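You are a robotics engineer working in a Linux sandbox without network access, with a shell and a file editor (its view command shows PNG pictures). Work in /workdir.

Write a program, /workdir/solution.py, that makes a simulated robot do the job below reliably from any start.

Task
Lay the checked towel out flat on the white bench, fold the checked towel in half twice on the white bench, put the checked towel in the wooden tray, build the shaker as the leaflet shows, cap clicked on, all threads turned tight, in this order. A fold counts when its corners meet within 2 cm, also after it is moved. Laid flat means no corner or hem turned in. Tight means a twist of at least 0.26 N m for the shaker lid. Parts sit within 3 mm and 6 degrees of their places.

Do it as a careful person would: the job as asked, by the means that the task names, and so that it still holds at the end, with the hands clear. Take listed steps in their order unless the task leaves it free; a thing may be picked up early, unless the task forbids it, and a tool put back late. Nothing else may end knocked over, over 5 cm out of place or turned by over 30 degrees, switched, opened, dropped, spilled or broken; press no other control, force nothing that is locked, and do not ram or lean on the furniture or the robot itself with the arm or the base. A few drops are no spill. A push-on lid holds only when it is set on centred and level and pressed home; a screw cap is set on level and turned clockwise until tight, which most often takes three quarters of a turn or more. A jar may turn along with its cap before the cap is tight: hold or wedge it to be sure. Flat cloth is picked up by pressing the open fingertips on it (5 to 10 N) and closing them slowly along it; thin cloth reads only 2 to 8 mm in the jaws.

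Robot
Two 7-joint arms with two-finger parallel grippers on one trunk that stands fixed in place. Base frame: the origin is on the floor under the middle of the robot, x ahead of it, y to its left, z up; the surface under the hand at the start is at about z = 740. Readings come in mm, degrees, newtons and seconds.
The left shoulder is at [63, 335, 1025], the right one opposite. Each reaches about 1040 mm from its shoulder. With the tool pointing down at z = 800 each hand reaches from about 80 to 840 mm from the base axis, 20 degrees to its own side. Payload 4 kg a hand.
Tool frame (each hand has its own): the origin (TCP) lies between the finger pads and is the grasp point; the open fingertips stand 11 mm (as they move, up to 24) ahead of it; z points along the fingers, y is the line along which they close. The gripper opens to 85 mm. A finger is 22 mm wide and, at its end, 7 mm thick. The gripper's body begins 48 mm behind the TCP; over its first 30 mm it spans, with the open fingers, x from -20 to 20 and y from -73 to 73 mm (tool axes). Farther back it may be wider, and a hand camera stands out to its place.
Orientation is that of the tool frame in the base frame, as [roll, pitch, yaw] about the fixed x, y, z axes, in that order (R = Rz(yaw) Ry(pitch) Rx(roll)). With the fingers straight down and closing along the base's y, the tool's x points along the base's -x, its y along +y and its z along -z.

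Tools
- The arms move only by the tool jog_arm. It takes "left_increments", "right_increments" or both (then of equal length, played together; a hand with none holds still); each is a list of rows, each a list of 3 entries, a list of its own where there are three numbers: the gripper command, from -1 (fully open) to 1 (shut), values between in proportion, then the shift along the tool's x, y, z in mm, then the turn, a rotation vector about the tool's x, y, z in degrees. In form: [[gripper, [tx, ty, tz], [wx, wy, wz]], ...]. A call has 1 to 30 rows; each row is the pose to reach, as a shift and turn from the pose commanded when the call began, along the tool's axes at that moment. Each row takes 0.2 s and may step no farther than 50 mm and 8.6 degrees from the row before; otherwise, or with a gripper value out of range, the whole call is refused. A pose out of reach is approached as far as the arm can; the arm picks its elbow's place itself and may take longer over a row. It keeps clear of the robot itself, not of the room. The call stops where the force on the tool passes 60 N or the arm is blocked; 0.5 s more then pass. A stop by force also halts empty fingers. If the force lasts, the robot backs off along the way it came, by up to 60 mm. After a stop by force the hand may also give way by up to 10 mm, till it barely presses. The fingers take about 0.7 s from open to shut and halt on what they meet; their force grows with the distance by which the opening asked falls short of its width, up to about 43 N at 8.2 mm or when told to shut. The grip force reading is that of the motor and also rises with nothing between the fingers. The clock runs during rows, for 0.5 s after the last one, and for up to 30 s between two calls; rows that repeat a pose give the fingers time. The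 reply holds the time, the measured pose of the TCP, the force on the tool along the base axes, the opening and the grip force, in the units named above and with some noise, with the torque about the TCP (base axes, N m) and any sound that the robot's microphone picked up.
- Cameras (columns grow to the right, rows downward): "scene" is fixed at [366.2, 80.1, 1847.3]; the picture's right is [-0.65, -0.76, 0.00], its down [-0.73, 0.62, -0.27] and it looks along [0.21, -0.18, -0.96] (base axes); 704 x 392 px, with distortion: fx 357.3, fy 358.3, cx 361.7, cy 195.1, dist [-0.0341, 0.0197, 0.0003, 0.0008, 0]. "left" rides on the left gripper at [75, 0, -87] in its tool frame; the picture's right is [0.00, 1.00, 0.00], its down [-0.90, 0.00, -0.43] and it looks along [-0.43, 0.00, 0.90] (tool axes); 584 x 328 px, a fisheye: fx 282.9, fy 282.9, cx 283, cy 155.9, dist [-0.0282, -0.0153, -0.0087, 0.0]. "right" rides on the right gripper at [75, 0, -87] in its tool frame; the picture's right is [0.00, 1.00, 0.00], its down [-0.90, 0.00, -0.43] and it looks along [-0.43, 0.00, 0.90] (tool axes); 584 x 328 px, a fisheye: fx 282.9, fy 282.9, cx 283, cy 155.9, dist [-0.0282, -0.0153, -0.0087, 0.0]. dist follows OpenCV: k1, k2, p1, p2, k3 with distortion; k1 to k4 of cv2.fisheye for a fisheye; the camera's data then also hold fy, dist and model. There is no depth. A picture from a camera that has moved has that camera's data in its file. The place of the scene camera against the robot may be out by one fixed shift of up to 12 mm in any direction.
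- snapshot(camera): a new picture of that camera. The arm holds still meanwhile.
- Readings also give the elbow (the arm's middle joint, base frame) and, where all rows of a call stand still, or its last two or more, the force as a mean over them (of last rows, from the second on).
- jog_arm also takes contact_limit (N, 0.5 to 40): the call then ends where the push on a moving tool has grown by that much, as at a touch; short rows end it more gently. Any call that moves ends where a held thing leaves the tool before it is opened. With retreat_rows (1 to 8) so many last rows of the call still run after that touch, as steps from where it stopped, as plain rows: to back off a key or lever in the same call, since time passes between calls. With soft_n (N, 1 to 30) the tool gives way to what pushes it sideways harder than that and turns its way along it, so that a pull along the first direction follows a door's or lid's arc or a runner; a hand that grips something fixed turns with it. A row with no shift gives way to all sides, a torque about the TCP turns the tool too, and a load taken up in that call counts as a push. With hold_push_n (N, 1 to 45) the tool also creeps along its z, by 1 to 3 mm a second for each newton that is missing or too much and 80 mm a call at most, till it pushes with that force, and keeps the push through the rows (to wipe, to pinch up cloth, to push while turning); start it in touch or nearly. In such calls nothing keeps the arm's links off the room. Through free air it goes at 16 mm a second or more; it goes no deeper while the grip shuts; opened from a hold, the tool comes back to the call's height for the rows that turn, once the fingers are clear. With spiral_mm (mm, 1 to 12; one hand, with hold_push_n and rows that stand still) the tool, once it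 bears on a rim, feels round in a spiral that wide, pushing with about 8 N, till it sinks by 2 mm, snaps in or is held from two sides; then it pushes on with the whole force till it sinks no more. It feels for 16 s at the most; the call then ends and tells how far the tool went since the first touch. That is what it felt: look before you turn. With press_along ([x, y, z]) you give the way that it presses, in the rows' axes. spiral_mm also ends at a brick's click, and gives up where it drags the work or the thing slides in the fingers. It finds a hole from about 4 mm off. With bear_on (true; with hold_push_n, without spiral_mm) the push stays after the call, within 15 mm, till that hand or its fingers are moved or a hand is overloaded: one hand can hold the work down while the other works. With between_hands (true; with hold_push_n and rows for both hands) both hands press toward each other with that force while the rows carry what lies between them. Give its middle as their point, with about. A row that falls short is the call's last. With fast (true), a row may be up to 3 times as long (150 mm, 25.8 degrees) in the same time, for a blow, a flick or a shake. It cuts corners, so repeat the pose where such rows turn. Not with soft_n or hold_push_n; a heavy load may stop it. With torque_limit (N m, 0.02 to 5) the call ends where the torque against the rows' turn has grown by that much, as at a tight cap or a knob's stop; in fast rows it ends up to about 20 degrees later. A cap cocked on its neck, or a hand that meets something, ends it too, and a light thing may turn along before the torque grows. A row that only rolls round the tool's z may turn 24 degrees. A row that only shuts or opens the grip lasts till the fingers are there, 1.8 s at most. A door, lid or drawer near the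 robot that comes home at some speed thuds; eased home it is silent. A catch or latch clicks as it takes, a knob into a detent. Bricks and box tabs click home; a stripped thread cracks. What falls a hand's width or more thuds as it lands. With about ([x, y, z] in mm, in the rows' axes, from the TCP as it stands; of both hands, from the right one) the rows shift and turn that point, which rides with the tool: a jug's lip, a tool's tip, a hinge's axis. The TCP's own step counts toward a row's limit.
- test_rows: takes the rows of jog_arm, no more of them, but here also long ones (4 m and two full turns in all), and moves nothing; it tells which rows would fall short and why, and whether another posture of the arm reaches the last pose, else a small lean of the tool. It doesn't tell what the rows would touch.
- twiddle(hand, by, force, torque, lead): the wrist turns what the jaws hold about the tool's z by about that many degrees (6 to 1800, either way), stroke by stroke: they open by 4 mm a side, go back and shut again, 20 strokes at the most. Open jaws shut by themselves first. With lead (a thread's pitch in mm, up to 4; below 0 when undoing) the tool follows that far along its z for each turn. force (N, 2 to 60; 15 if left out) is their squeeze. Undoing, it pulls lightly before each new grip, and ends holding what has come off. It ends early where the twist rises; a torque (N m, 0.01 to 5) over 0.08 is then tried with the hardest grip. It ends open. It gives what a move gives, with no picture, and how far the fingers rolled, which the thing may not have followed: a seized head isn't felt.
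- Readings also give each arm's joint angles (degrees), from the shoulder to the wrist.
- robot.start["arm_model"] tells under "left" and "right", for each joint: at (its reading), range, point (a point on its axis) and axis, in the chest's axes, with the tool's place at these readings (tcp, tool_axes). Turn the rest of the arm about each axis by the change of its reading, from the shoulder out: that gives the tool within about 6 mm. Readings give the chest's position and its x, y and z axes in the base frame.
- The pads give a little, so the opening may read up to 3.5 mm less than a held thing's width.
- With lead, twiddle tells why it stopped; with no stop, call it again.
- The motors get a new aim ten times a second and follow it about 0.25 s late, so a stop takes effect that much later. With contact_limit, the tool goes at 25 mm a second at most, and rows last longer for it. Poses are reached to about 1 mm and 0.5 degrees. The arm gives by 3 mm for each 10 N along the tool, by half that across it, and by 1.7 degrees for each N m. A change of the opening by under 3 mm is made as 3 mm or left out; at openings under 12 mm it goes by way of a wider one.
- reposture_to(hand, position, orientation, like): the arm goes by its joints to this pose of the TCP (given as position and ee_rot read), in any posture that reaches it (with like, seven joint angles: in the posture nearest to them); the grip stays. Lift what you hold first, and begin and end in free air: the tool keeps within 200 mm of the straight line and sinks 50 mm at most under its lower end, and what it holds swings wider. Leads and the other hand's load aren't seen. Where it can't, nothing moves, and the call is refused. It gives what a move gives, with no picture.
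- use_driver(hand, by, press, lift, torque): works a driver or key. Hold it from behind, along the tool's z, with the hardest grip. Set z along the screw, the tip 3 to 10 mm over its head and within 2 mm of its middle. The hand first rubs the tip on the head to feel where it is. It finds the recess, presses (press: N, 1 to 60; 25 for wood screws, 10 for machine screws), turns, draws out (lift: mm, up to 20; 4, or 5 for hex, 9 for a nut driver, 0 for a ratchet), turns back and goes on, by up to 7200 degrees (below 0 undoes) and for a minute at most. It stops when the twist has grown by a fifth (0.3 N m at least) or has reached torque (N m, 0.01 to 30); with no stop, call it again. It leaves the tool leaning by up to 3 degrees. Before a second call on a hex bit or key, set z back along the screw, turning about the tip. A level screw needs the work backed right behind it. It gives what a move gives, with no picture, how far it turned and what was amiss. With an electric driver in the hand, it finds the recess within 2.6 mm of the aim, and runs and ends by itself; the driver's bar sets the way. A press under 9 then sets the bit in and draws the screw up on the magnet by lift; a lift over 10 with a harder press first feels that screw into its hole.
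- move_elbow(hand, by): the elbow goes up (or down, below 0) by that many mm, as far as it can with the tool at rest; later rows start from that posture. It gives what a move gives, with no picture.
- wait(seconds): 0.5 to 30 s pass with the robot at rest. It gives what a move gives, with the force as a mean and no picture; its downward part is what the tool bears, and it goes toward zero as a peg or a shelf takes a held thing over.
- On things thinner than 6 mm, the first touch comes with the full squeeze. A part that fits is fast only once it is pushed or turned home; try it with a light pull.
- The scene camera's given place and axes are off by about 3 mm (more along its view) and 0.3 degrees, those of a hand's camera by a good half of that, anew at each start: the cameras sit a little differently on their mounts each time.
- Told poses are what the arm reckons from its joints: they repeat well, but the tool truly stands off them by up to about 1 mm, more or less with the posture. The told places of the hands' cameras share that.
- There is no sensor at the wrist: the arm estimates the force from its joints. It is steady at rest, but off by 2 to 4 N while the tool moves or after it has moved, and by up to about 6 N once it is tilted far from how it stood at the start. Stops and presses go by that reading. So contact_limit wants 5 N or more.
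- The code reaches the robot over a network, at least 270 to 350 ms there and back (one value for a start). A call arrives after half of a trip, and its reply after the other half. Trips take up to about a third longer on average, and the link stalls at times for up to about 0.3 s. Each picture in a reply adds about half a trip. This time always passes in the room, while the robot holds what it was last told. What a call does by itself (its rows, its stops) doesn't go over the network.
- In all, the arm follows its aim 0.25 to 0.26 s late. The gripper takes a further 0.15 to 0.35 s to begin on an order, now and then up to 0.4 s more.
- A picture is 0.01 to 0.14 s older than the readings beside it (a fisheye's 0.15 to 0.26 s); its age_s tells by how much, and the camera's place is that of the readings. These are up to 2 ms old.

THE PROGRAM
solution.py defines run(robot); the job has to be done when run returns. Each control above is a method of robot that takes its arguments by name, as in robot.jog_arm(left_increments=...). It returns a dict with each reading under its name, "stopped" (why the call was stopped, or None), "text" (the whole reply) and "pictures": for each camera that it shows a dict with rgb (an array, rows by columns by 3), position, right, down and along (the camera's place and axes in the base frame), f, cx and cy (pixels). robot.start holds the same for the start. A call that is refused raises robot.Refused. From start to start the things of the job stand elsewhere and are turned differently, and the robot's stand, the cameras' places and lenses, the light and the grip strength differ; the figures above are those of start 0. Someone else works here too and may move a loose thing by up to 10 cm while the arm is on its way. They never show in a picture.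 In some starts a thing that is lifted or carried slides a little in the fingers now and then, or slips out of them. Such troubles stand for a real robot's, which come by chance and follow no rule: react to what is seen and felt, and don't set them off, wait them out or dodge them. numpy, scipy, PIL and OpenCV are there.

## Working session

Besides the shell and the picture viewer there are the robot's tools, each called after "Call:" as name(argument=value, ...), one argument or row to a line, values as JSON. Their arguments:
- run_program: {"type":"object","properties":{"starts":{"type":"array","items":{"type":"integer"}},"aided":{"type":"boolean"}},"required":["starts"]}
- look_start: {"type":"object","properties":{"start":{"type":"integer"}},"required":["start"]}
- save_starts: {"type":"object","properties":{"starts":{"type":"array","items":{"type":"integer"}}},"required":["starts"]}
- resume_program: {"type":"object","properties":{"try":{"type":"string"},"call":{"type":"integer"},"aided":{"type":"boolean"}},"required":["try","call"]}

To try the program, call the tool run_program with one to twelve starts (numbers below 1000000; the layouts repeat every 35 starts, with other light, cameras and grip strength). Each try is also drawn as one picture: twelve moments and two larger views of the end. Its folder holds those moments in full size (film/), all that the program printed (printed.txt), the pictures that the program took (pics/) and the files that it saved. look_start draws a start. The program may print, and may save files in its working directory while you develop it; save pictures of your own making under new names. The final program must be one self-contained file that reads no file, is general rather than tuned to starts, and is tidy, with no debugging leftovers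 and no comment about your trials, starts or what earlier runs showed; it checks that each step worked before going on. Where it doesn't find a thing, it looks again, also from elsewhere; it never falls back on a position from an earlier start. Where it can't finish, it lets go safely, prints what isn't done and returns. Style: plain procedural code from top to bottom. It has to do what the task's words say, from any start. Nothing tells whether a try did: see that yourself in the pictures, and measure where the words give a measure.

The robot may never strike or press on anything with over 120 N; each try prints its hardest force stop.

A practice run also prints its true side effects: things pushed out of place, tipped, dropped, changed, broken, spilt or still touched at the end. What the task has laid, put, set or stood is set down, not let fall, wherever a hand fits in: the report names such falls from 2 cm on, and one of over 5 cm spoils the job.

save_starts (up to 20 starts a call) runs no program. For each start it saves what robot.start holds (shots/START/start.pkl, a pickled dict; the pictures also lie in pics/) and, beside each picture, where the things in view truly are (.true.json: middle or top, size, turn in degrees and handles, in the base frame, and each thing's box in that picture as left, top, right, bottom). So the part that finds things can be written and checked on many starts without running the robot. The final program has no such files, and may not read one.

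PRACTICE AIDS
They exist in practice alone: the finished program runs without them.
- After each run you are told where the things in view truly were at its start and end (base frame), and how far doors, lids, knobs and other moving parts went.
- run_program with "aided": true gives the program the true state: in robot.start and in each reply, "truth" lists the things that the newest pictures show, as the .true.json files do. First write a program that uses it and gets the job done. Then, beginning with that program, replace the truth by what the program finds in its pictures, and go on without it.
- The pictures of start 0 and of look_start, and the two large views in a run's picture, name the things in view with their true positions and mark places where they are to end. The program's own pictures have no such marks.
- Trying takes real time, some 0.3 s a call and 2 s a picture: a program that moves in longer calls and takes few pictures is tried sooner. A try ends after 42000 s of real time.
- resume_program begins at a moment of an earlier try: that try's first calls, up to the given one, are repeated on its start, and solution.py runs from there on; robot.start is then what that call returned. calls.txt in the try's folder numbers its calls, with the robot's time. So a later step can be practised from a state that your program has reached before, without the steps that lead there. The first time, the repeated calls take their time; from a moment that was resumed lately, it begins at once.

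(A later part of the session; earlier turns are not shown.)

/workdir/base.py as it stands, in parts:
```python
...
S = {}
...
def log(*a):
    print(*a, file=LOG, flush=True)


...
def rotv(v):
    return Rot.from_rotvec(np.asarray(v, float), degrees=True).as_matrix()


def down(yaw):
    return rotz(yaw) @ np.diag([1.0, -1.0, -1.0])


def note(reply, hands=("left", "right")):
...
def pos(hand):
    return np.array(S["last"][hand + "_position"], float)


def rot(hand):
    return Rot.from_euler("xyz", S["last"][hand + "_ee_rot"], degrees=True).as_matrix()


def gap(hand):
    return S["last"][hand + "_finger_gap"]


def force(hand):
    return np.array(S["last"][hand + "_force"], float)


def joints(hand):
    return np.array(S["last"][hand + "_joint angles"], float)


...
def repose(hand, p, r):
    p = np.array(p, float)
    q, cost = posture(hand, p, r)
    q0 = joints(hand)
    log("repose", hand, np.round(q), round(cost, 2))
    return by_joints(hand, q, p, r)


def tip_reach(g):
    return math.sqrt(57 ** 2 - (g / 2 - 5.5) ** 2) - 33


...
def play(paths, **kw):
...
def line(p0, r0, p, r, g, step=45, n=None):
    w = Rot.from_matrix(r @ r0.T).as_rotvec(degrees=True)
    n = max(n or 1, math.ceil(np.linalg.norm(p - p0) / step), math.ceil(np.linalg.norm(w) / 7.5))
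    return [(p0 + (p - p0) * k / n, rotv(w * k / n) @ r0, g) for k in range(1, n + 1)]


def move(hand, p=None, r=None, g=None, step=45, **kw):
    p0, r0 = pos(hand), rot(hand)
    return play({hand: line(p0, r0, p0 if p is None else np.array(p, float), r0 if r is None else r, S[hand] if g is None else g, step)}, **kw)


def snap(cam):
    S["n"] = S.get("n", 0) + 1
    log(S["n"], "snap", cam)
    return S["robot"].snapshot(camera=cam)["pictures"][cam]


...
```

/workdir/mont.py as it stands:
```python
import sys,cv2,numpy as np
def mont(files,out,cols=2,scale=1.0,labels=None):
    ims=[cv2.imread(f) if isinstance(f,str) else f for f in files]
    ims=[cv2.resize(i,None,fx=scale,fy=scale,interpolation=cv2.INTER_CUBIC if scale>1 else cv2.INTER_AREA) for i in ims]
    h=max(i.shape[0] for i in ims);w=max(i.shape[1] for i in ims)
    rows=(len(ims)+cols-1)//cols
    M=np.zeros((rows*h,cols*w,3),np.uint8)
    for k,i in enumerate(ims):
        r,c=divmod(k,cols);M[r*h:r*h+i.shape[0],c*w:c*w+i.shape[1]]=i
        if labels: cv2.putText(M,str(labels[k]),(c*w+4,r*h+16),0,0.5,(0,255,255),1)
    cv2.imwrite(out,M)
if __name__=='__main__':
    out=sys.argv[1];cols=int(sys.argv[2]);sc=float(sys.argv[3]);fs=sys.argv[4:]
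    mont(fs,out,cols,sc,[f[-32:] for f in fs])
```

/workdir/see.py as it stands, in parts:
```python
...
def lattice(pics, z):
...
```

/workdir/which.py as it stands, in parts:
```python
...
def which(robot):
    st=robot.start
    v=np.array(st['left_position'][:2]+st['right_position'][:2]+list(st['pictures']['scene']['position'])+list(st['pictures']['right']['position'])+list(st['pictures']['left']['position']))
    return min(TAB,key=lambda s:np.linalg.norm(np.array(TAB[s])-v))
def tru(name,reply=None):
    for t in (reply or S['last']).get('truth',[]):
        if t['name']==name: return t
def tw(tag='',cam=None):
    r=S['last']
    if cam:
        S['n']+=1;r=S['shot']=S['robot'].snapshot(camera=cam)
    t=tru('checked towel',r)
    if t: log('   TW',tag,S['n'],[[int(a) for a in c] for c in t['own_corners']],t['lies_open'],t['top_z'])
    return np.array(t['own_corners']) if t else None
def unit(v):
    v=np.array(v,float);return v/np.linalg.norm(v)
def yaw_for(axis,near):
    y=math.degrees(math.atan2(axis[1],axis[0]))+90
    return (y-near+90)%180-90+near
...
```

```bash
cd /workdir; cat which.py see.py tc.py; cat t10.py
```

```text
TAB={3: [458.6, 39.6, 439.6, -319.6, 286.5, -81.1, 1806.8, 365.5, -319.3, 1221.8, 383.4, 38.1, 1241.5], 83: [452.1, 84.0, 455.4, -297.4, 276.9, 184.7, 1847.9, 379.1, -298.2, 1189.0, 376.2, 85.9, 1196.6], 106: [452.9, 77.6, 396.0, -234.2, 401.2, -282.0, 1819.9, 321.4, -233.2, 1191.2, 379.0, 76.0, 1210.0], 23: [459.9, 0.7, 427.7, -458.0, 380.5, -225.5, 1843.3, 351.8, -458.7, 1227.4, 384.1, 1.9, 1228.3], 33: [374.1, 32.1, 455.4, -431.2, 213.6, 121.2, 2143.4, 380.6, -430.3, 1199.7, 299.7, 31.1, 1131.9], 8: [372.3, 54.1, 473.4, -378.0, 274.5, 5.9, 1838.5, 399.0, -378.7, 1167.7, 295.7, 53.9, 1224.8], 5: [455.3, 66.7, 416.2, -349.8, 248.1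, -9.9, 1777.4, 340.4, -350.3, 1195.5, 379.5, 68.1, 1146.1], 17: [457.9, -32.6, 458.7, -464.8, 223.7, 702.2, 1211.0, 384.8, -464.9, 1206.0, 382.5, -34.4, 1240.3], 26: [459.3, 19.1, 448.1, -307.7, 381.7, -55.7, 1829.1, 373.5, -307.0, 1158.5, 384.3, 17.6, 1241.3], 27: [436.9, 143.4, 460.0, -289.3, 149.7, -3.6, 2157.5, 384.2, -290.8, 1149.1, 360.7, 145.1, 1204.2], 21: [456.7, 48.9, 469.9, -414.9, 211.0, 153.1, 2140.1, 395.6, -416.1, 1130.8, 379.9, 48.6, 1241.2], 71: [454.7, 69.6, 497.6, -381.9, 525.5, -814.3, 1468.2, 423.3, -382.0, 1166.8, 378.0, 68.5, 1138.6], 9: [542.5, -32.1, 411.7, -355.3, 339.1, -903.2, 1418.5, 336.3, -355.7, 1235.2, 466.5, -30.8, 1166.9], 48: [540.6, 58.3, 440.6, -319.0, 283.2, -32.7, 1882.2, 364.5, -318.4, 1207.6, 466.3, 59.0, 1170.5], 2: [454.6, 67.7, 392.2, -376.8, 400.7, 54.4, 1824.1, 317.6, -375.9, 1223.9, 380.7, 66.5, 1169.4], 11: [458.8, -29.2, 431.4, -455.2, 193.7, -16.9, 1804.3, 355.4, -454.6, 1139.1, 385.5, -27.9, 1241.2], 25: [457.2, 54.5, 375.3, -266.1, 392.9, -8.4, 1838.5, 299.3, -266.0, 1212.6, 382.8, 55.7, 1241.1], 13: [449.1, 102.0, 402.3, -365.6, 257.3, 27.5, 1871.4, 326.6, -366.5, 1231.6, 372.7, 103.5, 1164.5], 6: [371.1, 60.4, 380.6, -258.3, 313.2, -68.9, 1855.9, 304.8, -259.1, 1203.2, 295.4, 62.3, 1238.7], 14: [448.7, 101.7, 384.8, -251.4, 112.4, 3.1, 2161.6, 310.6, -252.6, 1233.5, 372.2, 100.8, 1168.9], 19: [539.4, 65.8, 403.3, -422.3, 295.2, -149.4, 1825.4, 327.2, -422.2, 1182.4, 465.3, 67.6, 1166.4], 29: [434.0, 151.6, 474.8, -264.4, 130.1, -592.7, 1975.2, 400.6, -263.3, 1148.7, 359.9, 150.3, 1225.0], 223: [538.5, 73.3, 387.7, -247.7, 17.6, 97.9, 2151.6, 313.2, -248.3, 1198.9, 461.8, 72.0, 1151.2], 30: [452.0, 81.3, 440.1, -319.2, 55.9, 25.2, 2162.0, 364.1, -318.5, 1196.4, 378.8, 82.4, 1205.0], 72: [457.4, 45.9, 408.8, -358.3, 229.6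, -491.0, 2117.8, 333.7, -357.4, 1200.6, 383.4, 45.9, 1237.4], 142: [541.1, 51.0, 454.0, -467.7, 265.8, -58.4, 1801.9, 379.3, -468.8, 1193.3, 464.0, 50.8, 1183.5], 24: [538.7, 71.8, 429.7, -333.5, 231.4, -6.6, 1827.2, 354.6, -332.0, 1221.3, 465.3, 70.4, 1173.4], 36: [449.3, 98.1, 460.0, -289.4, 315.0, 9.0, 1821.5, 384.6, -290.2, 1152.8, 372.8, 99.4, 1140.1], 118: [541.7, 38.2, 439.0, -320.0, 265.7, -74.7, 1877.9, 365.1, -319.5, 1139.5, 467.1, 36.5, 1187.1], 188: [448.4, 99.7, 457.6, -293.6, 286.2, 78.3, 1872.9, 381.9, -292.6, 1157.6, 374.4, 100.7, 1205.3], 7: [539.9, 61.0, 442.4, -316.3, 347.7, -41.8, 1821.9, 368.1, -315.6, 1207.0, 465.4, 59.5, 1171.8], 0: [456.6, 58.6, 462.7, -285.5, 366.2, 80.1, 1847.3, 386.7, -284.8, 1170.0, 382.4, 59.3, 1228.1], 141: [453.7, 73.3, 452.7, -299.7, 350.8, -16.2, 1834.1, 376.8, -299.6, 1158.3, 379.6, 74.7, 1141.8], 31: [459.7, 22.2, 440.3, -318.6, 314.2, 556.4, 1552.8, 365.1, -317.5, 1163.8, 386.1, 20.8, 1241.0], 22: [369.5, 65.9, 482.6, -398.0, 323.6, -80.4, 1822.6, 406.5, -399.1, 1164.2, 293.6, 67.4, 1223.5], 20: [459.1, -22.4, 459.7, -378.3, 169.2, 650.5, 1416.7, 384.6, -377.5, 1174.2, 385.5, -23.1, 1241.1], 10: [580.1, 34.1, 421.6, -343.3, 222.6, -36.4, 1844.9, 347.2, -342.6, 1199.5, 505.7, 32.5, 1143.9], 18: [441.3, 132.3, 472.4, -331.3, 163.4, 168.3, 2168.0, 396.6, -330.9, 1172.9, 367.2, 133.1, 1201.7], 15: [541.8, 42.8, 454.8, -297.4, 252.1, -809.5, 1960.2, 378.6, -298.2, 1190.2, 466.2, 44.5, 1178.7], 32: [444.9, 116.5, 486.5, -312.5, 408.6, -35.3, 1854.2, 411.7, -314.0, 1152.3, 367.8, 116.7, 1151.6], 37: [460.3, -10.5, 475.7, -524.6, 326.7, -237.5, 1825.0, 400.7, -523.3, 1146.7, 386.9, -11.3, 1241.0], 12: [445.0, 115.5, 463.6, -283.4, 237.3, 9.6, 1801.9, 388.7, -284.6, 1176.2, 368.3, 115.8, 1162.9], 107: [538.3, 73.5, 415.8, -350.2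, 383.3, 618.1, 1398.0, 341.4, -349.9, 1192.0, 463.1, 72.3, 1151.7], 16: [460.3, 0.5, 430.2, -456.0, 299.2, -91.5, 1840.2, 355.3, -457.0, 1203.4, 383.5, 0.3, 1240.8], 4: [455.9, 58.0, 463.6, -282.9, 199.4, 32.2, 1803.9, 389.6, -283.1, 1186.6, 380.7, 56.5, 1241.2], 1: [360.8, 107.8, 459.0, -291.3, 373.5, -20.6, 1840.6, 384.5, -290.7, 1189.9, 285.7, 106.3, 1235.7], 28: [458.7, 33.1, 433.2, -327.5, 257.4, 607.1, 1425.0, 357.5, -328.6, 1198.6, 382.7, 34.8, 1239.0], 34: [438.4, 138.8, 481.0, -252.3, 325.9, 41.8, 1820.7, 405.4, -253.4, 1147.4, 361.8, 140.2, 1133.4], 153: [540.7, 56.0, 447.0, -309.6, 276.4, 52.1, 1873.9, 370.9, -309.0, 1209.9, 466.4, 57.0, 1181.0]}
def which(robot):
    st=robot.start
    v=np.array(st['left_position'][:2]+st['right_position'][:2]+list(st['pictures']['scene']['position'])+list(st['pictures']['right']['position'])+list(st['pictures']['left']['position']))
    return min(TAB,key=lambda s:np.linalg.norm(np.array(TAB[s])-v))
def tru(name,reply=None):
    for t in (reply or S['last']).get('truth',[]):
        if t['name']==name: return t
def tw(tag='',cam=None):
    r=S['last']
    if cam:
        S['n']+=1;r=S['shot']=S['robot'].snapshot(camera=cam)
    t=tru('checked towel',r)
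    if t: log('   TW',tag,S['n'],[[int(a) for a in c] for c in t['own_corners']],t['lies_open'],t['top_z'])
    return np.array(t['own_corners']) if t else None
def unit(v):
    v=np.array(v,float);return v/np.linalg.norm(v)
def yaw_for(axis,near):
    y=math.degrees(math.atan2(axis[1],axis[0]))+90
    return (y-near+90)%180-90+near
def mirror(p,a,b):
    u=unit(b-a);d=p-a;return a+2*(d@u)*u-d
PITCH = 39.0


def project(pic, points):
    d = np.asarray(points, float) - pic["position"]
    x, y, z = d @ np.array(pic["right"]), d @ np.array(pic["down"]), d @ np.array(pic["along"])
    r = np.hypot(x, y) + 1e-9
    t = np.arctan2(r, z)
    k = pic["dist"]
    if pic["model"] == "fisheye":
        bent = t * (1 + k[0] * t ** 2 + k[1] * t ** 4 + k[2] * t ** 6 + k[3] * t ** 8)
    else:
        a = np.tan(np.minimum(t, 1.2))
        bent = a * (1 + k[0] * a ** 2 + k[1] * a ** 4 + k[4] * a ** 6)
    bent = np.where(t > 1.05, 99, bent)
    return np.stack([pic["cx"] + pic["f"] * bent * x / r, pic["cy"] + pic["fy"] * bent * y / r], -1)


def sample(pic, points, image=None):
    uv = project(pic, points).astype(np.float32)
    image = pic["rgb"] if image is None else image
    flat = uv.reshape(-1, uv.shape[-2] if uv.ndim > 1 else 1, 2)
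    out = cv2.remap(image.astype(np.float32), flat[..., 0], flat[..., 1], cv2.INTER_LINEAR, borderValue=(math.nan,) * 3)
    return out.reshape(uv.shape[:-1] + image.shape[2:])


def grid(centre, half, z, step):
    a = np.arange(-half, half + step / 2, step)
    x, y = np.meshgrid(centre[0] + a, centre[1] + a, indexing="ij")
    return np.stack([x, y, np.full_like(x, z)], -1)


def dark_checks(pic, z):
    points = grid(np.array(pic["position"]) + 60 * np.array(pic["along"]), 330, z, 2.0)
    grey = sample(pic, points).mean(-1)
    seen = np.isfinite(grey)
    grey = cv2.GaussianBlur(np.where(seen, grey, 0), (0, 0), 1.3)
    lows = (grey <= cv2.erode(grey, np.ones((9, 9)))) & (cv2.erode(seen.astype(np.uint8), np.ones((11, 11))) > 0)
    lows[:12] = lows[-12:] = lows[:, :12] = lows[:, -12:] = False
    turn = np.arange(24) * math.pi / 12
    found = []
    for i, j in np.argwhere(lows):
        ring = grey[np.round(i + 8 * np.cos(turn)).astype(int), np.round(j + 8 * np.sin(turn)).astype(int)]
        if grey[i, j] < 0.62 * np.median(ring) and np.percentile(ring, 20) > 1.35 * grey[i, j]:
            weight = np.maximum(0.6 * grey[i, j] + 0.4 * np.percentile(ring, 20) - grey[i - 4:i + 5, j - 4:j + 5], 0)
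            found.append(np.tensordot(weight, points[i - 4:i + 5, j - 4:j + 5, :2]) / weight.sum())
    return found


def lattice(pics, z):
    dots = []
    for pic in pics:
        for p in dark_checks(pic, z):
            twin = [k for k, q in enumerate(dots) if np.linalg.norm(p - q) < 12]
            if twin:
                dots[twin[0]] = (dots[twin[0]] + p) / 2
            else:
                dots.append(p)
    dots = np.array(dots).reshape(-1, 2)
    best, tried = {}, set()
    for seed in range(len(dots)):
        d = dots - dots[seed]
        d = d[abs(np.linalg.norm(d, axis=1) - PITCH) < 5]
        if seed in tried or len(d) != 4:
            continue
        axes = np.array([d[d[:, 0].argmax()], d[d[:, 1].argmax()]])
        if abs(np.linalg.det(axes)) < 0.85 * PITCH ** 2:
            continue
        cells, used, todo = {(0, 0): dots[seed]}, {seed}, [(0, 0)]
        for i, j in todo:
            for step in ((1, 0), (-1, 0), (0, 1), (0, -1)):
                cell = (i + step[0], j + step[1])
                miss = np.linalg.norm(dots - cells[i, j] - step @ axes, axis=1)
                k = miss.argmin()
                if cell not in cells and k not in used and miss[k] < 11:
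                    cells[cell] = dots[k]
                    used.add(k)
                    todo.append(cell)
        tried |= used
        best = max(best, cells, key=len)
    return best
H=('left','right')
def look(c,tag,z=1000):
    g={h:(np.r_[c+[0,s*125],z],rotv([-25*s,0,0])@down(-90*s)) for h,s in zip(H,(1,-1))}
    if any(Rot.from_matrix(g[h][1]@rot(h).T).magnitude()>0.9 for h in H):
        for h in H[::-1]: repose(h,*g[h])
    both_to(g,85)
    a=snap('left')
    T=tw(tag,'right')[:,:2]
    S['pics']=[a,S['shot']['pictures']['right']]
    return T


def pair(spots,gs):
    both_to({h:tip_pose(h,np.r_[c,800],yaw) for h,(c,yaw) in spots.items()},gs[0])
    todo={h:(c,yaw,0) for h,(c,yaw) in spots.items()}
    for g in gs:
        if pinch(todo,g): return
        todo={h:s for h,s in todo.items() if gap(h)<=0.5}
        play({h:[(pos(h),rot(h),g)]*2 for h in todo})
    raise RuntimeError('no cloth')


def unpinch(out,shift=24,push=6):
    play({h:[(pos(h),rot(h),0)]*2 for h in H})
    f=float(np.clip(push+np.mean([force(h)[2] for h in H]),4,14))
    play({h:[(pos(h),rot(h),0)]*3+[(pos(h)+out*shift*g/45,rot(h),g) for g in (13,13,19,25,31,37,43,43)] for h in H},hold_push_n=f)
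    let_go(H,43,70)


def unfold(o,v):
    if joints("right")[1] < 0 or S["last"]["right_elbow"][1] < -450:
        note(S["robot"].move_elbow(hand="right", by=120), ["right"])
    repose('left',[430,200,1080],down(-120))
    A,B,C,D=look(o+[-130,-325],'start')
    lf=tru('shaker leaflet',S['shot']);d=math.radians(lf['yaw']+90)
    foot=min(lf['centre'][0]-96.5/math.cos(d)-math.tan(d)*(o[1]-315+y-lf['centre'][1]) for y in(-156,156))
    edge=o[0]-340;far=min(foot-12,edge+455);log('   >> foot',foot-o[0],'far',far-o[0])
    o=A+[333,167]
    pair({'left':(o+[-97,-186],-90),'right':(o+[-60,-466],90)},(50,58,66))
    yl=o[1]-186;yr=o[1]-462
    sweep({'left':straight([o[0]-130,yl,1030]),'right':straight([o[0]-130,yr,1065])},12)
    s=v['flat']
    if s<0:
        sweep({'left':straight([o[0]-305,yl,1010]),'right':straight([o[0]-305,yr,1045])},7)
        sweep({'left':trail([o[0]-70,yl,765]),'right':trail([o[0]-35,yr,790])},14)
    else:
        sweep({'left':straight([o[0]+30,yl,1010]),'right':straight([o[0]+30,yr,1045])},7)
        sweep({'left':trail([o[0]-225,yl,775]),'right':trail([o[0]-260,yr,800])},14)
    let_go(H,45,80)
    A,B,C,D=look(o+[-150,-325],'l1')
    w=unit(A-B);u=np.array([w[1],-w[0]])*-s
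    pair({'left':(A+u*36-w*17,yaw_for(u,-90)),'right':(B+u*36+w*17,yaw_for(u,90))},(46,52,58))
    tw('l2 pinched','right')
    d=min(278,np.linalg.norm(tip('left')-tip('right')))
    ys=(o[1]-315+d/2,o[1]-315-d/2)
    to=lambda how,x,z,*a:{h:how([x,y,z],*a) for h,y in zip(H,ys)}
    if s<0:
        sweep(to(trail,far+10,1185,0.8),22,{'left':-90,'right':90})
        tw('l2 hang','scene')
        sweep(to(trail,far-445+42,775),26)
        sweep(to(straight,far-445+46,748),3)
    else:
        sweep(to(trail,edge-35,1185,0.8),22,{'left':-90,'right':90})
        sweep(to(straight,edge-25,1000),6)
        tw('l2 hang','scene')
        sweep(to(trail,far-42,775,1.0),22)
        sweep(to(straight,far-46,748),3)
    tw('laid','scene')
    unpinch(np.array([s,0,0.]))
    T=look(o+[-130,-315],'flat')
    if tru('checked towel',S['shot'])['lies_open']<0.9: raise RuntimeError('not flat')
    return T,edge


def fold1(o,v,T,edge):
    A,B,C,D=T
    u=unit(D+C-A-B);w=unit(D+A-B-C)
    L=lattice(S['pics'],742);I=np.array(list(L))
    i1=max(i for i in I[:,0] if (I[:,0]==i).sum()>=4);j1=max(j for j in I[:,1] if (I[:,1]==j).sum()>=5)
    a,b=L[i1-5,j1],L[i1-5,j1-7];w=unit(a-b);u=np.array([w[1],-w[0]])
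    log('   >> mid',a,b)
    pair({'left':(a+u*4-w*13,yaw_for(u,-90)),'right':(b+u*5-w*14,yaw_for(u,90))},(44,50,56))
    snap('left')
    tw('f1 pinched','right')
    d=np.linalg.norm(tip('left')-tip('right'))
    ys=(o[1]-305+d/2,o[1]-305-d/2)
    to=lambda how,x,z,*a:{h:how([x,y,z],*a) for h,y in zip(H,ys)}
    sweep(to(straight,tip('left')[0],990),10,{'left':-90,'right':90})
    sweep(to(straight,edge-50,990),9)
    sweep(to(straight,edge-25,900),4)
    tw('f1 hang','scene')
    x=edge+222-18-v['over']
    sweep(to(trail,x,752,1.0),14,bases={h:(0,20,0) for h in H})
    let_go(H,30,80)
    return look(np.array([edge+110,o[1]-305]),'f1')


def scoop(spots,g0,thick,push=6):
    def at(h,g):
        p,inward=spots[h]
        t=np.r_[p+inward*(38-g/2),748.0]
        tilt=min(12,math.degrees(math.asin(min(1,thick/(g+7)))))
        yaw=yaw_for(inward,yaw_of(h))
        return (*tip_pose(h,t,yaw,g,np.cross(np.r_[inward,0],UP)*tilt+extra(h)),g)
    extra=lambda h:np.array([-8.0,0,0])*(1 if h=='left' else -1)*(len(spots)>1)
    both_to({h:(at(h,g0)[0]+50*UP,at(h,g0)[1]) for h in spots},g0)
    play({h:line(pos(h),rot(h),*at(h,g0),n=3)+[at(h,g0)]*2 for h in spots})
    f=float(np.clip(push+np.mean([force(h)[2] for h in spots]),4,14))
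    play({h:[at(h,g0)]*3+[at(h,g) for g in np.linspace(g0,13,int((g0-13)/5)+1)[1:]] for h in spots},hold_push_n=f)
    play({h:[(pos(h),rot(h),0)]*4 for h in spots})
    log('   NIP scoop',[(h,gap(h)) for h in spots])


def flat_grip(hand,edge,y,th):
    r=rotv([0,-th,0])@down(-90)
    c=np.array([math.cos(math.radians(th)),0,math.sin(math.radians(th))])
    def at(x,g,clear=11):
        low=np.array([x,y,740+clear+3-g*c[2]])
        return low+c*g/2-r[:,2]*tip_reach(g),r,g
    p=at(edge-45,80)
    both_to({hand:(p[0]+UP*70,r)},80)
    play({hand:line(pos(hand),r,*p,n=3)+line(p[0],r,*at(edge-12,80),n=3)+[at(edge-12,80)]})
    tw('flat open',hand)
    play({hand:[at(edge-12+9*(80-g)/67,g,11-8*(80-g)/67) for g in(70,60,50,40,30,20,13)]+[at(edge-1,0,3)]*4})
    log('   NIP flat',gap(hand))
    tw('flat shut',hand)


H=('left','right')
def look(c,tag,z=1000):
    g={h:(np.r_[c+[0,s*125],z],rotv([-25*s,0,0])@down(-90*s)) for h,s in zip(H,(1,-1))}
    if any(Rot.from_matrix(g[h][1]@rot(h).T).magnitude()>0.9 for h in H):
        for h in H[::-1]: repose(h,*g[h])
    both_to(g,85)
    snap('left')
    return tw(tag,'right')[:,:2]


def pair(spots,gs):
    both_to({h:tip_pose(h,np.r_[c,800],yaw) for h,(c,yaw) in spots.items()},gs[0])
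    todo={h:(c,yaw,0) for h,(c,yaw) in spots.items()}
    for g in gs:
        if pinch(todo,g): return
        todo={h:s for h,s in todo.items() if gap(h)<=0.5}
        play({h:[(pos(h),rot(h),g)]*2 for h in todo})
    raise RuntimeError('no cloth')


def unpinch(out,shift=24,push=6):
    play({h:[(pos(h),rot(h),0)]*2 for h in H})
    f=float(np.clip(push+np.mean([force(h)[2] for h in H]),4,14))
    play({h:[(pos(h),rot(h),0)]*3+[(pos(h)+out*shift*g/45,rot(h),g) for g in (13,13,19,25,31,37,43,43)] for h in H},hold_push_n=f)
    let_go(H,43,70)


def unfold(o,v):
    if joints("right")[1] < 0 or S["last"]["right_elbow"][1] < -450:
        note(S["robot"].move_elbow(hand="right", by=120), ["right"])
    repose('left',[430,200,1080],down(-120))
    A,B,C,D=look(o+[-130,-325],'start')
    lf=tru('shaker leaflet',S['shot']);d=math.radians(lf['yaw']+90)
    foot=min(lf['centre'][0]-96.5/math.cos(d)-math.tan(d)*(o[1]-315+y-lf['centre'][1]) for y in(-156,156))
    edge=o[0]-340;far=min(foot-12,edge+455);log('   >> foot',foot-o[0],'far',far-o[0])
    o=A+[333,167]
    pair({'left':(o+[-97,-186],-90),'right':(o+[-60,-466],90)},(50,58,66))
    yl=o[1]-186;yr=o[1]-462
    sweep({'left':straight([o[0]-130,yl,1030]),'right':straight([o[0]-130,yr,1065])},12)
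    s=v['flat']
    if s<0:
        sweep({'left':straight([o[0]-305,yl,1010]),'right':straight([o[0]-305,yr,1045])},7)
        sweep({'left':trail([o[0]-70,yl,765]),'right':trail([o[0]-35,yr,790])},14)
    else:
        sweep({'left':straight([o[0]+30,yl,1010]),'right':straight([o[0]+30,yr,1045])},7)
        sweep({'left':trail([o[0]-225,yl,775]),'right':trail([o[0]-260,yr,800])},14)
    let_go(H,45,80)
    A,B,C,D=look(o+[-150,-325],'l1')
    w=unit(A-B);u=np.array([w[1],-w[0]])*-s
    pair({'left':(A+u*36-w*17,yaw_for(u,-90)),'right':(B+u*36+w*17,yaw_for(u,90))},(46,52,58))
    tw('l2 pinched','right')
    d=min(278,np.linalg.norm(tip('left')-tip('right')))
    ys=(o[1]-315+d/2,o[1]-315-d/2)
    to=lambda how,x,z,*a:{h:how([x,y,z],*a) for h,y in zip(H,ys)}
    if s<0:
        sweep(to(trail,far+10,1185,0.8),22,{'left':-90,'right':90})
        tw('l2 hang','scene')
        sweep(to(trail,far-445+42,775),26)
        sweep(to(straight,far-445+46,748),3)
    else:
        sweep(to(trail,edge-35,1185,0.8),22,{'left':-90,'right':90})
        sweep(to(straight,edge-25,1000),6)
        tw('l2 hang','scene')
        sweep(to(trail,far-42,775,1.0),22)
        sweep(to(straight,far-46,748),3)
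    tw('laid','scene')
    unpinch(np.array([s,0,0.]))
    T=look(o+[-130,-315],'flat')
    if tru('checked towel',S['shot'])['lies_open']<0.9: raise RuntimeError('not flat')
    return T,edge


def fold1(o,v,T,edge):
    A,B,C,D=T
    u=unit(D+C-A-B);w=unit(D+A-B-C)
    pair({'left':((A+D)/2-w*18,yaw_for(u,-90)),'right':((B+C)/2+w*18,yaw_for(u,90))},(46,52,58))
    tw('f1 pinched','right')
    d=np.linalg.norm(tip('left')-tip('right'))
    ys=(o[1]-305+d/2,o[1]-305-d/2)
    to=lambda how,x,z,*a:{h:how([x,y,z],*a) for h,y in zip(H,ys)}
    sweep(to(straight,tip('left')[0],990),10,{'left':-90,'right':90})
    sweep(to(straight,edge-30,990),9)
    sweep(to(straight,edge-15,900),4)
    tw('f1 hang','scene')
    x=edge+222-18-v['over']
    sweep(to(trail,x,752,1.0),14,bases={h:(0,20,0) for h in H})
    let_go(H,30,80)
    return look(np.array([edge+110,o[1]-305]),'f1')


def scoop(spots,g0,thick,push=6):
    def at(h,g):
        p,inward=spots[h]
        t=np.r_[p+inward*(38-g/2),748.0]
        tilt=min(12,math.degrees(math.asin(min(1,thick/(g+7)))))
        yaw=yaw_for(inward,yaw_of(h))
        return (*tip_pose(h,t,yaw,g,np.cross(np.r_[inward,0],UP)*tilt+extra(h)),g)
    extra=lambda h:np.array([-8.0,0,0])*(1 if h=='left' else -1)*(len(spots)>1)
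    both_to({h:(at(h,g0)[0]+50*UP,at(h,g0)[1]) for h in spots},g0)
    play({h:line(pos(h),rot(h),*at(h,g0),n=3)+[at(h,g0)]*2 for h in spots})
    f=float(np.clip(push+np.mean([force(h)[2] for h in spots]),4,14))
    play({h:[at(h,g0)]*3+[at(h,g) for g in np.linspace(g0,13,int((g0-13)/5)+1)[1:]] for h in spots},hold_push_n=f)
    play({h:[(pos(h),rot(h),0)]*4 for h in spots})
    log('   NIP scoop',[(h,gap(h)) for h in spots])


def flat_grip(hand,edge,y,th):
    r=rotv([0,-th,0])@down(-90)
    c=np.array([math.cos(math.radians(th)),0,math.sin(math.radians(th))])
    def at(x,g,clear=11):
        low=np.array([x,y,740+clear+3-g*c[2]])
        return low+c*g/2-r[:,2]*tip_reach(g),r,g
    p=at(edge-45,80)
    both_to({hand:(p[0]+UP*70,r)},80)
    play({hand:line(pos(hand),r,*p,n=3)+line(p[0],r,*at(edge-12,80),n=3)+[at(edge-12,80)]})
    tw('flat open',hand)
    play({hand:[at(edge-12+9*(80-g)/67,g,11-8*(80-g)/67) for g in(70,60,50,40,30,20,13)]+[at(edge-1,0,3)]*4})
    log('   NIP flat',gap(hand))
    tw('flat shut',hand)


def fold2(o,v,T,edge):
    A,B,C,D=T
    G=T.mean(0);w=unit(A+D-B-C);u=np.array([w[1],-w[0]])
    F=G+u*214
    off=w*v['off']
    both_to({'left':tip_pose('left',np.r_[G+[0,130],860],-90),'right':tip_pose('right',np.r_[F+[0,-60],860],90)},54)
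    if v['over']>0:
        scoop({'right':(F+off,-u)},54,3)
        flat_grip('left',edge,G[1]+off[1],v['th'])
    else:
        scoop({'left':(G+off,u),'right':(F+off,-u)},54,3)
        tw('f2 pinched','left')
    xs=(tip('left')[0],tip('right')[0]);y=G[1]
    if v['over']>0: xs=(xs[0]+v['in'],xs[1]+v['in'])
    to=lambda how,y,z,*a:{h:how([x,y,z],*a) for h,x in zip(H,xs)}
    sweep(to(straight,y,925),8)
    sweep(to(straight,y+95,925),4)
    tw('f2 hang','scene')
    sweep(to(trail,y-75,755),14,bases={h:(20,0,0) for h in H})
    let_go(H,30,80)
    return look(np.array([edge+110,o[1]-305]),'f2')


def stow(o,v,T,edge):
    t=tru('linen tray',S['robot'].snapshot(camera='scene')) or tru('linen tray',S['robot'].start);S['n']+=1
    m=T.mean(0)
    move('right',np.r_[o+[-175,-520],1020])
    d=heading(t['yaw']+90)[:2];e=np.array([-d[1],d[0]]);tc=np.array(t['top'][:2])
    if v['over']>0: flat_grip('left',edge,m[1]-v['from'],v['th'])
    else:
        scoop({'left':(m+[0,-v['from']],np.array([1.,0]))},54,6)
        tw('t pinched','left')
    c=tc+e*(78-v['from'])
    sweep({'left':trail(np.r_[tip('left')[:2]+[120,0],1000],0.8)},12)
    tw('t up','right')
    s=v['tdir']
    sweep({'left':straight(np.r_[c-d*125*s,1000])},14,{'left':yaw_for(d,-90)})
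    tw('t hang','scene')
    sweep({'left':trail(np.r_[c+d*95*s,762])},16,bases={'left':np.r_[e,0]*s*20})
    let_go(['left'],30,200)
    log('   >> tray',t['top'],t['yaw'])
    tw('stowed','left')


def main(robot):
    v={0:dict(flat=1,over=28,th=35,off=8,tdir=-1,**{'from':45,'in':0}),
       1:dict(flat=1,over=-15,off=8,tdir=-1,**{'from':45}),
       2:dict(flat=-1,over=35,th=35,off=0,tdir=-1,**{'from':78,'in':0}),
       27:dict(flat=-1,over=-15,off=0,tdir=-1,**{'from':78}),
       9:dict(flat=1,over=24,th=28,off=8,tdir=1,**{'from':30,'in':0}),
       24:dict(flat=1,over=-15,off=0,tdir=-1,**{'from':25}),
       20:dict(flat=1,over=28,th=22,off=0,tdir=1,**{'from':60,'in':0})}[which(robot)]
    o=np.array(tru('white bench')['top'][:2])
    T,edge=unfold(o,v)
    T=fold1(o,v,T,edge)
    T=fold2(o,v,T,edge)
    stow(o,v,T,edge)
```

```bash
cd /workdir; cat ov.py lib0.py lg.sh; python3 - <<'E'
import json,glob
for s in range(35):
    t=json.load(open(f'shots/{s}/pics/000_scene.true.json')) if glob.glob(f'shots/{s}/pics/000_scene.true.json') else None
    if t is None: print(s,glob.glob(f'shots/{s}/pics/*')); break
    t=t if isinstance(t,list) else t.get('things',t)
    b=[x for x in t if x['name']=='white bench']
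    if s==0: print([x for x in t if 'towel' in x['name']])
    print(s,b[0]['top'] if b else None,end='; ')
E
```

```text
import sys,glob,cv2,re,json,numpy as np,os
from lib0 import *
from mont import mont
def tws(run):
    out=[];k=0
    for l in open(run+'/log.txt'):
        m=re.match(r'\s+TW (.*) (\d+) (\[\[.*\]\]) (\S+) (\S+)',l)
        if m: out.append((m[1],int(m[2]),np.array(json.loads(m[3])),float(m[4])))
    return out
def both(fl,fr,x0,x1,y0,y1,s,z=742):
    a=ortho(loadpic(fl),x0,x1,y0,y1,z,s);b=ortho(loadpic(fr),x0,x1,y0,y1,z,s)
    h=a.shape[1]//2
    a[:,h:]=b[:,h:]
    return a[...,::-1].copy()
def pairs(run):
    fs=sorted(glob.glob(run+'/pics/*.png'));o=[]
    for a,b in zip(fs,fs[1:]):
        if a.endswith('left.png') and b.endswith('right.png') and int(os.path.basename(b)[:3])==int(os.path.basename(a)[:3])+1: o.append((a,b))
    return o
if __name__=='__main__':
    tag=sys.argv[1];ims=[];lab=[]
    for run in sys.argv[2:]:
        T=[t for t in tws(run) if t[0] in('start','l1','flat','f1')]
        for t,(a,b) in zip(T,pairs(run)):
            if t[0]!=tag: continue
            c=t[2].mean(0);s=1.2
            x1=c[0]+280;y1=c[1]+220
            im=both(a,b,c[0]-280,x1,c[1]-220,y1,s)
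            for n,p in zip('ABCD',t[2]):
                q=(int((y1-p[1])/s),int((x1-p[0])/s));cv2.circle(im,q,4,(0,0,255),1);cv2.putText(im,n,(q[0]+5,q[1]),0,0.5,(0,0,255),1)
            ims.append(im);lab.append(run[-9:]+' %.2f'%t[3])
    mont(ims,'/tmp/m.png',3,1.0,lab)
import numpy as np,cv2,json,pickle
def project(p,X):
    X=np.asarray(X,float);d=X-np.asarray(p['position'])
    x=d@np.asarray(p['right']);y=d@np.asarray(p['down']);z=d@np.asarray(p['along'])
    k=p['dist']
    if p['model']=='fisheye':
        r=np.hypot(x,y)+1e-9;t=np.arctan2(r,z);td=t*(1+k[0]*t**2+k[1]*t**4+k[2]*t**6+k[3]*t**8)
        td=np.where(t>1.35,9,td)
        u=td*x/r;v=td*y/r
    else:
        a=x/z;b=y/z;r2=a*a+b*b;s=1+k[0]*r2+k[1]*r2**2+k[4]*r2**3
        u=a*s+2*k[2]*a*b+k[3]*(r2+2*a*a);v=b*s+k[2]*(r2+2*b*b)+2*k[3]*a*b
    return np.stack([p['cx']+p['f']*u,p['cy']+p['fy']*v],-1)
def ortho(p,x0,x1,y0,y1,z,s=1.0):
    xs=np.arange(x1,x0,-s);ys=np.arange(y1,y0,-s)
    X,Y=np.meshgrid(xs,ys,indexing='ij')
    uv=project(p,np.stack([X,Y,np.full_like(X,z)],-1)).astype(np.float32)
    return cv2.remap(p['rgb'],uv[...,0],uv[...,1],cv2.INTER_CUBIC)
def loadpic(f):
    p=json.load(open(f[:-4]+'.json'));p['rgb']=cv2.imread(f)[...,::-1].copy()
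    for k in('position','right','down','along'):p[k]=np.array(p[k])
    return p
def truth(s):
    T={}
    for c in ('left','right','scene'):
        for t in json.load(open(f'/workdir/shots/{s}/pics/000_{c}.true.json'))['things']: T[t['name']]=t
    return T
#!/bin/bash
# compact log view
sed -E 's/ M \[[^]]*\]//; s/ q \[[^]]*\]//; s/ el \[[^]]*\]//; s/stopped in row.*changed by.*/CONTACT/; s/ w[0-9]+ / /; s/, /,/g' $1/log.txt | grep -v '^repose' | grep -v '>> CONTACT' | grep -v ' snap ' | grep -v '>> hardest' | grep -v '>> stops so far' | cut -c1-${2:-200}
[{'name': 'checked towel', 'centre': [554.0, -120.0, 743.0], 'corners': [[743.0, -273.0, 755.0], [600.0, 38.0, 748.0], [347.0, 43.0, 744.0], [515.0, -268.0, 749.0]], 'top_z': 762.0, 'own_corners': [[347.0, 43.0, 744.0], [586.0, -129.0, 743.0], [723.0, -298.0, 741.0], [488.0, -103.0, 742.0]], 'lies_open': 0.57, 'box': [345, 135, 417, 292]}]
0 [680.0, 210.0, 740.0]; 1 [730.0, 210.0, 740.0]; 2 [730.0, 110.0, 740.0]; 3 [730.0, 210.0, 740.0]; 4 [680.0, 210.0, 740.0]; 5 [730.0, 160.0, 740.0]; 6 [680.0, 210.0, 740.0]; 7 [680.0, 210.0, 740.0]; 8 [730.0, 210.0, 740.0]; 9 [630.0, 110.0, 740.0]; 10 [630.0, 210.0, 740.0]; 11 [630.0, 110.0, 740.0]; 12 [680.0, 210.0, 740.0]; 13 [630.0, 210.0, 740.0]; 14 [630.0, 210.0, 740.0]; 15 [730.0, 160.0, 740.0]; 16 [680.0, 160.0, 740.0]; 17 [580.0, 110.0, 740.0]; 18 [730.0, 260.0, 740.0]; 19 [680.0, 160.0, 740.0]; 20 [580.0, 160.0, 740.0]; 21 [680.0, 160.0, 740.0]; 22 [680.0, 160.0, 740.0]; 23 [680.0, 110.0, 740.0]; 24 [630.0, 160.0, 740.0]; 25 [730.0, 160.0, 740.0]; 26 [730.0, 160.0, 740.0]; 27 [730.0, 260.0, 740.0]; 28 [680.0, 160.0, 740.0]; 29 [730.0, 260.0, 740.0]; 30 [580.0, 210.0, 740.0]; 31 [680.0, 160.0, 740.0]; 32 [730.0, 260.0, 740.0]; 33 [730.0, 110.0, 740.0]; 34 [730.0, 260.0, 740.0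]; 
```

```bash
cd /workdir; cat > c2.py <<'E'
SHOULDER = {"left": np.array([63.0, 335.0, 1025.0]), "right": np.array([63.0, -335.0, 1025.0])}
UP = np.array([0.0, 0.0, 1.0])
H = ("left", "right")
AIM = {}


def azimuth(hand, p):
    d = np.asarray(p)[:2] - SHOULDER[hand][:2]
    return math.degrees(math.atan2(d[1], d[0]))


def heading(deg):
    return np.array([math.cos(math.radians(deg)), math.sin(math.radians(deg)), 0.0])


def lean(hand, p, yaw, base=(0, 0, 0)):
    axis = heading(azimuth(hand, p) - 90)
    r0 = rotv(base) @ down(yaw)
    span = lambda t: np.linalg.norm(p - 309.5 * (rotv(axis * t) @ r0)[:, 2] - SHOULDER[hand])
    t = 0.0
    while span(t) > 705 and t < 75:
        t += 0.5
    while span(t) < 310 and t > -45:
        t -= 0.5
    return rotv(axis * t) @ r0


def tip(hand):
    return pos(hand) + 24 * rot(hand)[:, 2]


def tip_pose(hand, t, yaw, base=(0, 0, 0), g=0):
    r = lean(hand, t + 24 * UP, yaw, base)
    return t - tip_reach(g) * r[:, 2], r


def both_to(goals, g=None):
    for h, (p, r) in goals.items():
        if Rot.from_matrix(r @ rot(h).T).magnitude() > 0.9:
            repose(h, np.r_[p[:2], max(p[2], 900)], r)
    n = max(len(line(pos(h), rot(h), p, r, 0)) for h, (p, r) in goals.items())
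    play({h: line(pos(h), rot(h), p, r, S[h] if g is None else g, n=n) for h, (p, r) in goals.items()})


def pinch(spots, g0, push=7, shut=0):
    AIM.update({h: s[1:] for h, s in spots.items()})
    goal = {h: tip_pose(h, np.r_[c, 748.0], yaw, base, g0) for h, (c, yaw, base) in spots.items()}
    n = max(3, max(math.ceil(np.linalg.norm(p - pos(h)) / 18) for h, (p, r) in goal.items()))
    play({h: line(pos(h), rot(h), p, r, g0, n=n) + [(p, r, g0)] * 2 for h, (p, r) in goal.items()})
    f = float(np.clip(push + np.mean([force(h)[2] for h in spots]), push - 3, push + 7))
    paths = {}
    for h in spots:
        p, r = pos(h), rot(h)
        paths[h] = [(p, r, g0)] * (3 + push // 6) + [(p + r[:, 2] * (tip_reach(g0) - tip_reach(g)), r, g) for g in np.linspace(g0, 13, int((g0 - 13) / 5) + 1)[1:]]
    play(paths, hold_push_n=f)
    play({h: [(pos(h), rot(h), shut)] * 4 for h in spots})
    log("   NIP", g0, [(h, gap(h), S["last"][h + "_finger_force"]) for h in spots])
    return all(gap(h) > 0.5 for h in spots)


def take(spots, gs, push=7):
    both_to({h: tip_pose(h, np.r_[c, 800], yaw, base) for h, (c, yaw, base) in spots.items()}, gs[0])
    for g in gs:
        if pinch(spots, g, push):
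            return
        spots = {h: s for h, s in spots.items() if gap(h) <= 0.5}
        play({h: [(pos(h), rot(h), g)] * 2 for h in spots})
    raise RuntimeError("no cloth")


def sweep(curves, n, yaws={}, bases={}):
    paths = {}
    for h, curve in curves.items():
        t0, (y0, b0) = tip(h), AIM[h]
        AIM[h] = y1, b1 = yaws.get(h, y0), bases.get(h, b0)
        turn = (y1 - y0 + 180) % 360 - 180
        fix = Rot.from_matrix(rot(h) @ tip_pose(h, t0, y0, b0)[1].T).as_rotvec(degrees=True)
        paths[h] = []
        for s in np.arange(1, n + 1) / n:
            t = curve(s, t0)
            r = rotv(fix * (1 - s)) @ tip_pose(h, t, y0 + turn * s, np.multiply(b0, 1 - s) + np.multiply(b1, s))[1]
            paths[h].append((t - 24 * r[:, 2], r, 0))
    play(paths)
    if any(gap(h) < 0.4 for h in curves):
        tw("LOST", "scene")
        raise RuntimeError("lost")


def straight(to):
    return lambda s, t0: t0 + (np.array(to) - t0) * s


def trail(to, power=1.35):
    return lambda s, t0: t0 + (np.array(to) - t0) * np.array([1 - (1 - s) ** power] * 2 + [s])


def let_go(hands, g=30, up=90):
    play({h: [(pos(h), rot(h), g)] * 3 + line(pos(h), rot(h), pos(h) + (UP - rot(h)[:, 2]) * up / 2, rot(h), g, n=5) for h in hands})


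def unpinch(hands, out, shift=24, push=6, g1=43):
    play({h: [(pos(h), rot(h), 0)] * 2 for h in hands})
    f = float(np.clip(push + np.mean([force(h)[2] for h in hands]), 4, 14))
    play({h: [(pos(h), rot(h), 0)] * 3 + [(pos(h) + out * shift * g / 45, rot(h), g) for g in [13, *range(13, g1 + 1, 6), g1]] for h in hands}, hold_push_n=f)
    let_go(hands, g1, 70)


def look(c, tag, z=1000):
    g = {h: (np.r_[c + [0, s * 125], z], rotv([-25 * s, 0, 0]) @ down(-90 * s)) for h, s in zip(H, (1, -1))}
    both_to({h: g[h] for h in (H[::-1] if tag == 'start' else H)}, 85)
    a = snap('left')
    T = tw(tag, 'right')[:, :2]
    S['pics'] = [a, S['shot']['pictures']['right']]
    return T


Z0 = (0, 0, 0)
def unfold(o, v):
    if joints("right")[1] < 0 or S["last"]["right_elbow"][1] < -450:
        note(S["robot"].move_elbow(hand="right", by=120), ["right"])
    repose('left', [430, 200, 1080], down(-120))
    c=o + [-130, -325]
    repose('right', np.r_[c-[0,125],1000], rotv([25, 0, 0]) @ down(90))
    A, B, C, D = look(c, 'start')
    lf = tru('shaker leaflet', S['shot']); d = math.radians(lf['yaw'] + 90)
    foot = min(lf['centre'][0] - 96.5 / math.cos(d) - math.tan(d) * (o[1] - 315 + y - lf['centre'][1]) for y in (-156, 156))
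    edge = o[0] - 340; far = min(foot - 12, edge + 455); log('   >> foot', foot - o[0], 'far', far - o[0])
    o = A + [333, 167]
    take({'left': (o + [-97, -186], -90, Z0), 'right': (o + [-60, -466], 90, Z0)}, (50, 58, 66))
    yl = o[1] - 186; yr = o[1] - 462
    sweep({'left': straight([o[0] - 130, yl, 1030]), 'right': straight([o[0] - 130, yr, 1065])}, 12)
    sweep({'left': straight([o[0] + 30, yl, 1010]), 'right': straight([o[0] + 30, yr, 1045])}, 7)
    sweep({'left': trail([o[0] - 225, yl, 775]), 'right': trail([o[0] - 260, yr, 800])}, 14)
    let_go(H, 45, 80)
    A, B, C, D = look(o + [-150, -325], 'l1')
    w = unit(A - B); u = -np.array([w[1], -w[0]])
    take({'left': (A + u * 36 - w * 17, yaw_for(u, -90), Z0), 'right': (B + u * 36 + w * 17, yaw_for(u, 90), Z0)}, (46, 52, 58))
    d = min(278, np.linalg.norm(tip('left') - tip('right')))
    ys = (o[1] - 315 + d / 2, o[1] - 315 - d / 2)
    to = lambda how, x, z, *a: {h: how([x, y, z], *a) for h, y in zip(H, ys)}
    sweep(to(trail, edge - 35, 1185, 0.8), 22, {'left': -90, 'right': 90})
    sweep(to(straight, edge - 25, 1000), 6)
    sweep(to(trail, far - 42, 775, 1.0), 22)
    sweep(to(straight, far - 46, 748), 3)
    unpinch(H, np.array([1, 0, 0.]))
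    T = look(o + [-130, -315], 'flat')
    if tru('checked towel', S['shot'])['lies_open'] < 0.9: raise RuntimeError('not flat')
    return T, edge


def fold1(o, v, T, edge):
    L = lattice(S['pics'], 742); I = np.array(list(L))
    i1 = max(i for i in I[:, 0] if (I[:, 0] == i).sum() >= 4); j1 = max(j for j in I[:, 1] if (I[:, 1] == j).sum() >= 5)
    a, b = L[i1 - 5, j1], L[i1 - 5, j1 - 7]; w = unit(a - b); u = np.array([w[1], -w[0]])
    log('   >> mid', a, b, (T[0]+T[3])/2, (T[1]+T[2])/2)
    take({'left': (a + u * 4 - w * 13, yaw_for(u, -90), Z0), 'right': (b + u * 5 - w * 14, yaw_for(u, 90), Z0)}, (44, 50, 56))
    snap('left'); snap('scene')
    tw('f1 pinched', 'right')
    d = np.linalg.norm(tip('left') - tip('right'))
    ys = (o[1] - 305 + d / 2, o[1] - 305 - d / 2)
    to = lambda how, x, z, *a: {h: how([x, y, z], *a) for h, y in zip(H, ys)}
    sweep(to(straight, tip('left')[0], 990), 10, {'left': -90, 'right': 90})
    sweep(to(straight, edge - 50, 990), 9)
    sweep(to(straight, edge - 25, 900), 4)
    hem = max(edge + 18, min(385, o[0] + 50 - 226))
    sweep(to(trail, hem + 204, 752, 1.0), 16, bases={h: (0, 20, 0) for h in H})
    let_go(H, 30, 80)
    return look(np.array([hem + 110, o[1] - 305]), 'f1')
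E
cat > t12.py <<'E'
def fold2(o, v, T, edge):
    A, B, C, D = T
    G = T.mean(0); w = unit(A + D - B - C); u = np.array([w[1], -w[0]])
    Gin = G + u * (v['inset'] + max(abs((A - D) @ u), abs((B - C) @ u)) / 2)
    off = w * v['off']; a = math.degrees(math.atan2(u[1], u[0]))
    if v.get('one'):
        move('right', np.r_[o + [-175, -450], 1050])
        hands = ('left',)
        take({'left': (G + u * v['one'] + off, a, Z0)}, (v['g'], 70), v['push'])
    else:
        hands = H
        take({'left': (G + u * 204 + off, a, Z0), 'right': (Gin + off, a + (180 if o[1] > 130 else 0), (0, -12, 0))}, (v['g'], 70), v['push'])
    snap('left'); tw('f2 pinched', 'right')
    d = np.linalg.norm(tip('left') - tip('right'))
    xs = (tip('left')[0], tip('left')[0] - d); y = G[1]
    to = lambda how, y, z, *a: {h: how([x, y, z], *a) for h, x in zip(hands, xs)}
    sweep(to(straight, y, 935), 9, {h: round(AIM[h][0] / 180) * 180 for h in hands})
    snap('left'); tw('f2 up', 'right')
    sweep(to(straight, y - 90, 935), 4)
    sweep(to(trail, y + 85, 755), 15, bases={h: np.add(AIM[h][1], (-20, 0, 0)) for h in hands})
    tw('f2 laid', 'scene')
    let_go(hands, 30, 110)
    return look(np.array([G[0] + 110, y + 20]), 'f2')


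def scoop(h, p, inward, yaw, g0, thick, push=6, more=0):
    def at(g):
        t = np.r_[p + inward * (38 - g / 2), 748.0]
        tilt = min(12, math.degrees(math.asin(min(1, thick / (g + 7))))) + more
        AIM[h] = (yaw, np.cross(np.r_[inward, 0], UP) * tilt)
        return (*tip_pose(h, t + UP * g / 2 * math.sin(math.radians(more)), *AIM[h], g), g)
    both_to({h: (at(g0)[0] + 50 * UP, at(g0)[1])}, g0)
    play({h: line(pos(h), rot(h), *at(g0), n=3) + [at(g0)] * 2})
    f = float(np.clip(push + force(h)[2], 4, 14))
    play({h: [at(g0)] * 3 + [at(g) for g in np.linspace(g0, 13, int((g0 - 13) / 5) + 1)[1:]]}, hold_push_n=f)
    play({h: [(pos(h), rot(h), 0)] * 4})
    log('   NIP scoop', gap(h))


def stow(o, v, T, edge):
    t = tru('linen tray', S['robot'].snapshot(camera='scene')) or tru('linen tray', S['robot'].start); S['n'] += 1
    m = T.mean(0)
    move('right', np.r_[o + [-175, -450], 1050])
    d = heading(t['yaw'] + 90)[:2]; e = np.array([-d[1], d[0]]); tc = np.array(t['top'][:2])
    if v['tg'] == 'scoop':
        scoop('left', m + [v['from'], 156], np.array([0., -1]), 0, 54, 6)
    else:
        take({'left': (m + [v['from'], 156 - 36], 0, Z0)}, (54, 62))
    tw('t pinched', 'left')
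    c = tc + d * (v['from'] - 113)
    sweep({'left': trail(np.r_[tip('left')[:2] - [0, 60], 950], 0.8)}, 10, bases={'left': Z0})
    tw('t up', 'left')
    sweep({'left': straight(np.r_[c - e * 135, 950])}, 10, {'left': t['yaw'] + 90})
    sweep({'left': straight(np.r_[c - e * 125, 880])}, 3)
    tw('t hang', 'scene')
    sweep({'left': trail(np.r_[c + e * 62, 765], 1.0)}, 14, bases={'left': np.r_[d, 0] * -15})
    let_go(['left'], 30, 200)
    log('   >> tray', t['top'], t['yaw'])
    tw('stowed', 'left')


def main(robot):
    V = lambda g, push, off, inset, tg, fr, **k: dict(g=g, push=push, off=off, inset=inset, tg=tg, **{'from': fr}, **k)
    v = {0: V(56, 7, 0, 16, 'scoop', 113), 1: V(56, 14, 0, 16, 'top', 113), 2: V(56, 7, 9, 16, 'scoop', 80), 9: V(56, 7, -9, 16, 'top', 80),
         24: V(46, 14, 0, 16, 'scoop', 113), 20: V(66, 7, 0, 16, 'scoop', 80), 27: V(56, 20, 0, 30, 'top', 113), 5: V(46, 7, 0, 16, 'top', 80),
         7: V(56, 10, 0, 16, 'scoop', 113, one=150), 11: V(66, 14, 0, 30, 'scoop', 113), 12: V(56, 12, 9, 16, 'top', 113), 16: V(56, 12, -9, 16, 'scoop', 80)}[which(robot)]
    o = np.array(tru('white bench')['top'][:2])
    T, edge = unfold(o, v)
    T = fold1(o, v, T, edge)
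    T = fold2(o, v, T, edge)
    stow(o, v, T, edge)
E
cat base.py which.py see.py c2.py t12.py > solution.py; python3 -m pyflakes solution.py 2>/dev/null | head; python3 -c "import ast;ast.parse(open('solution.py').read())"
```

```text
(no output)
```

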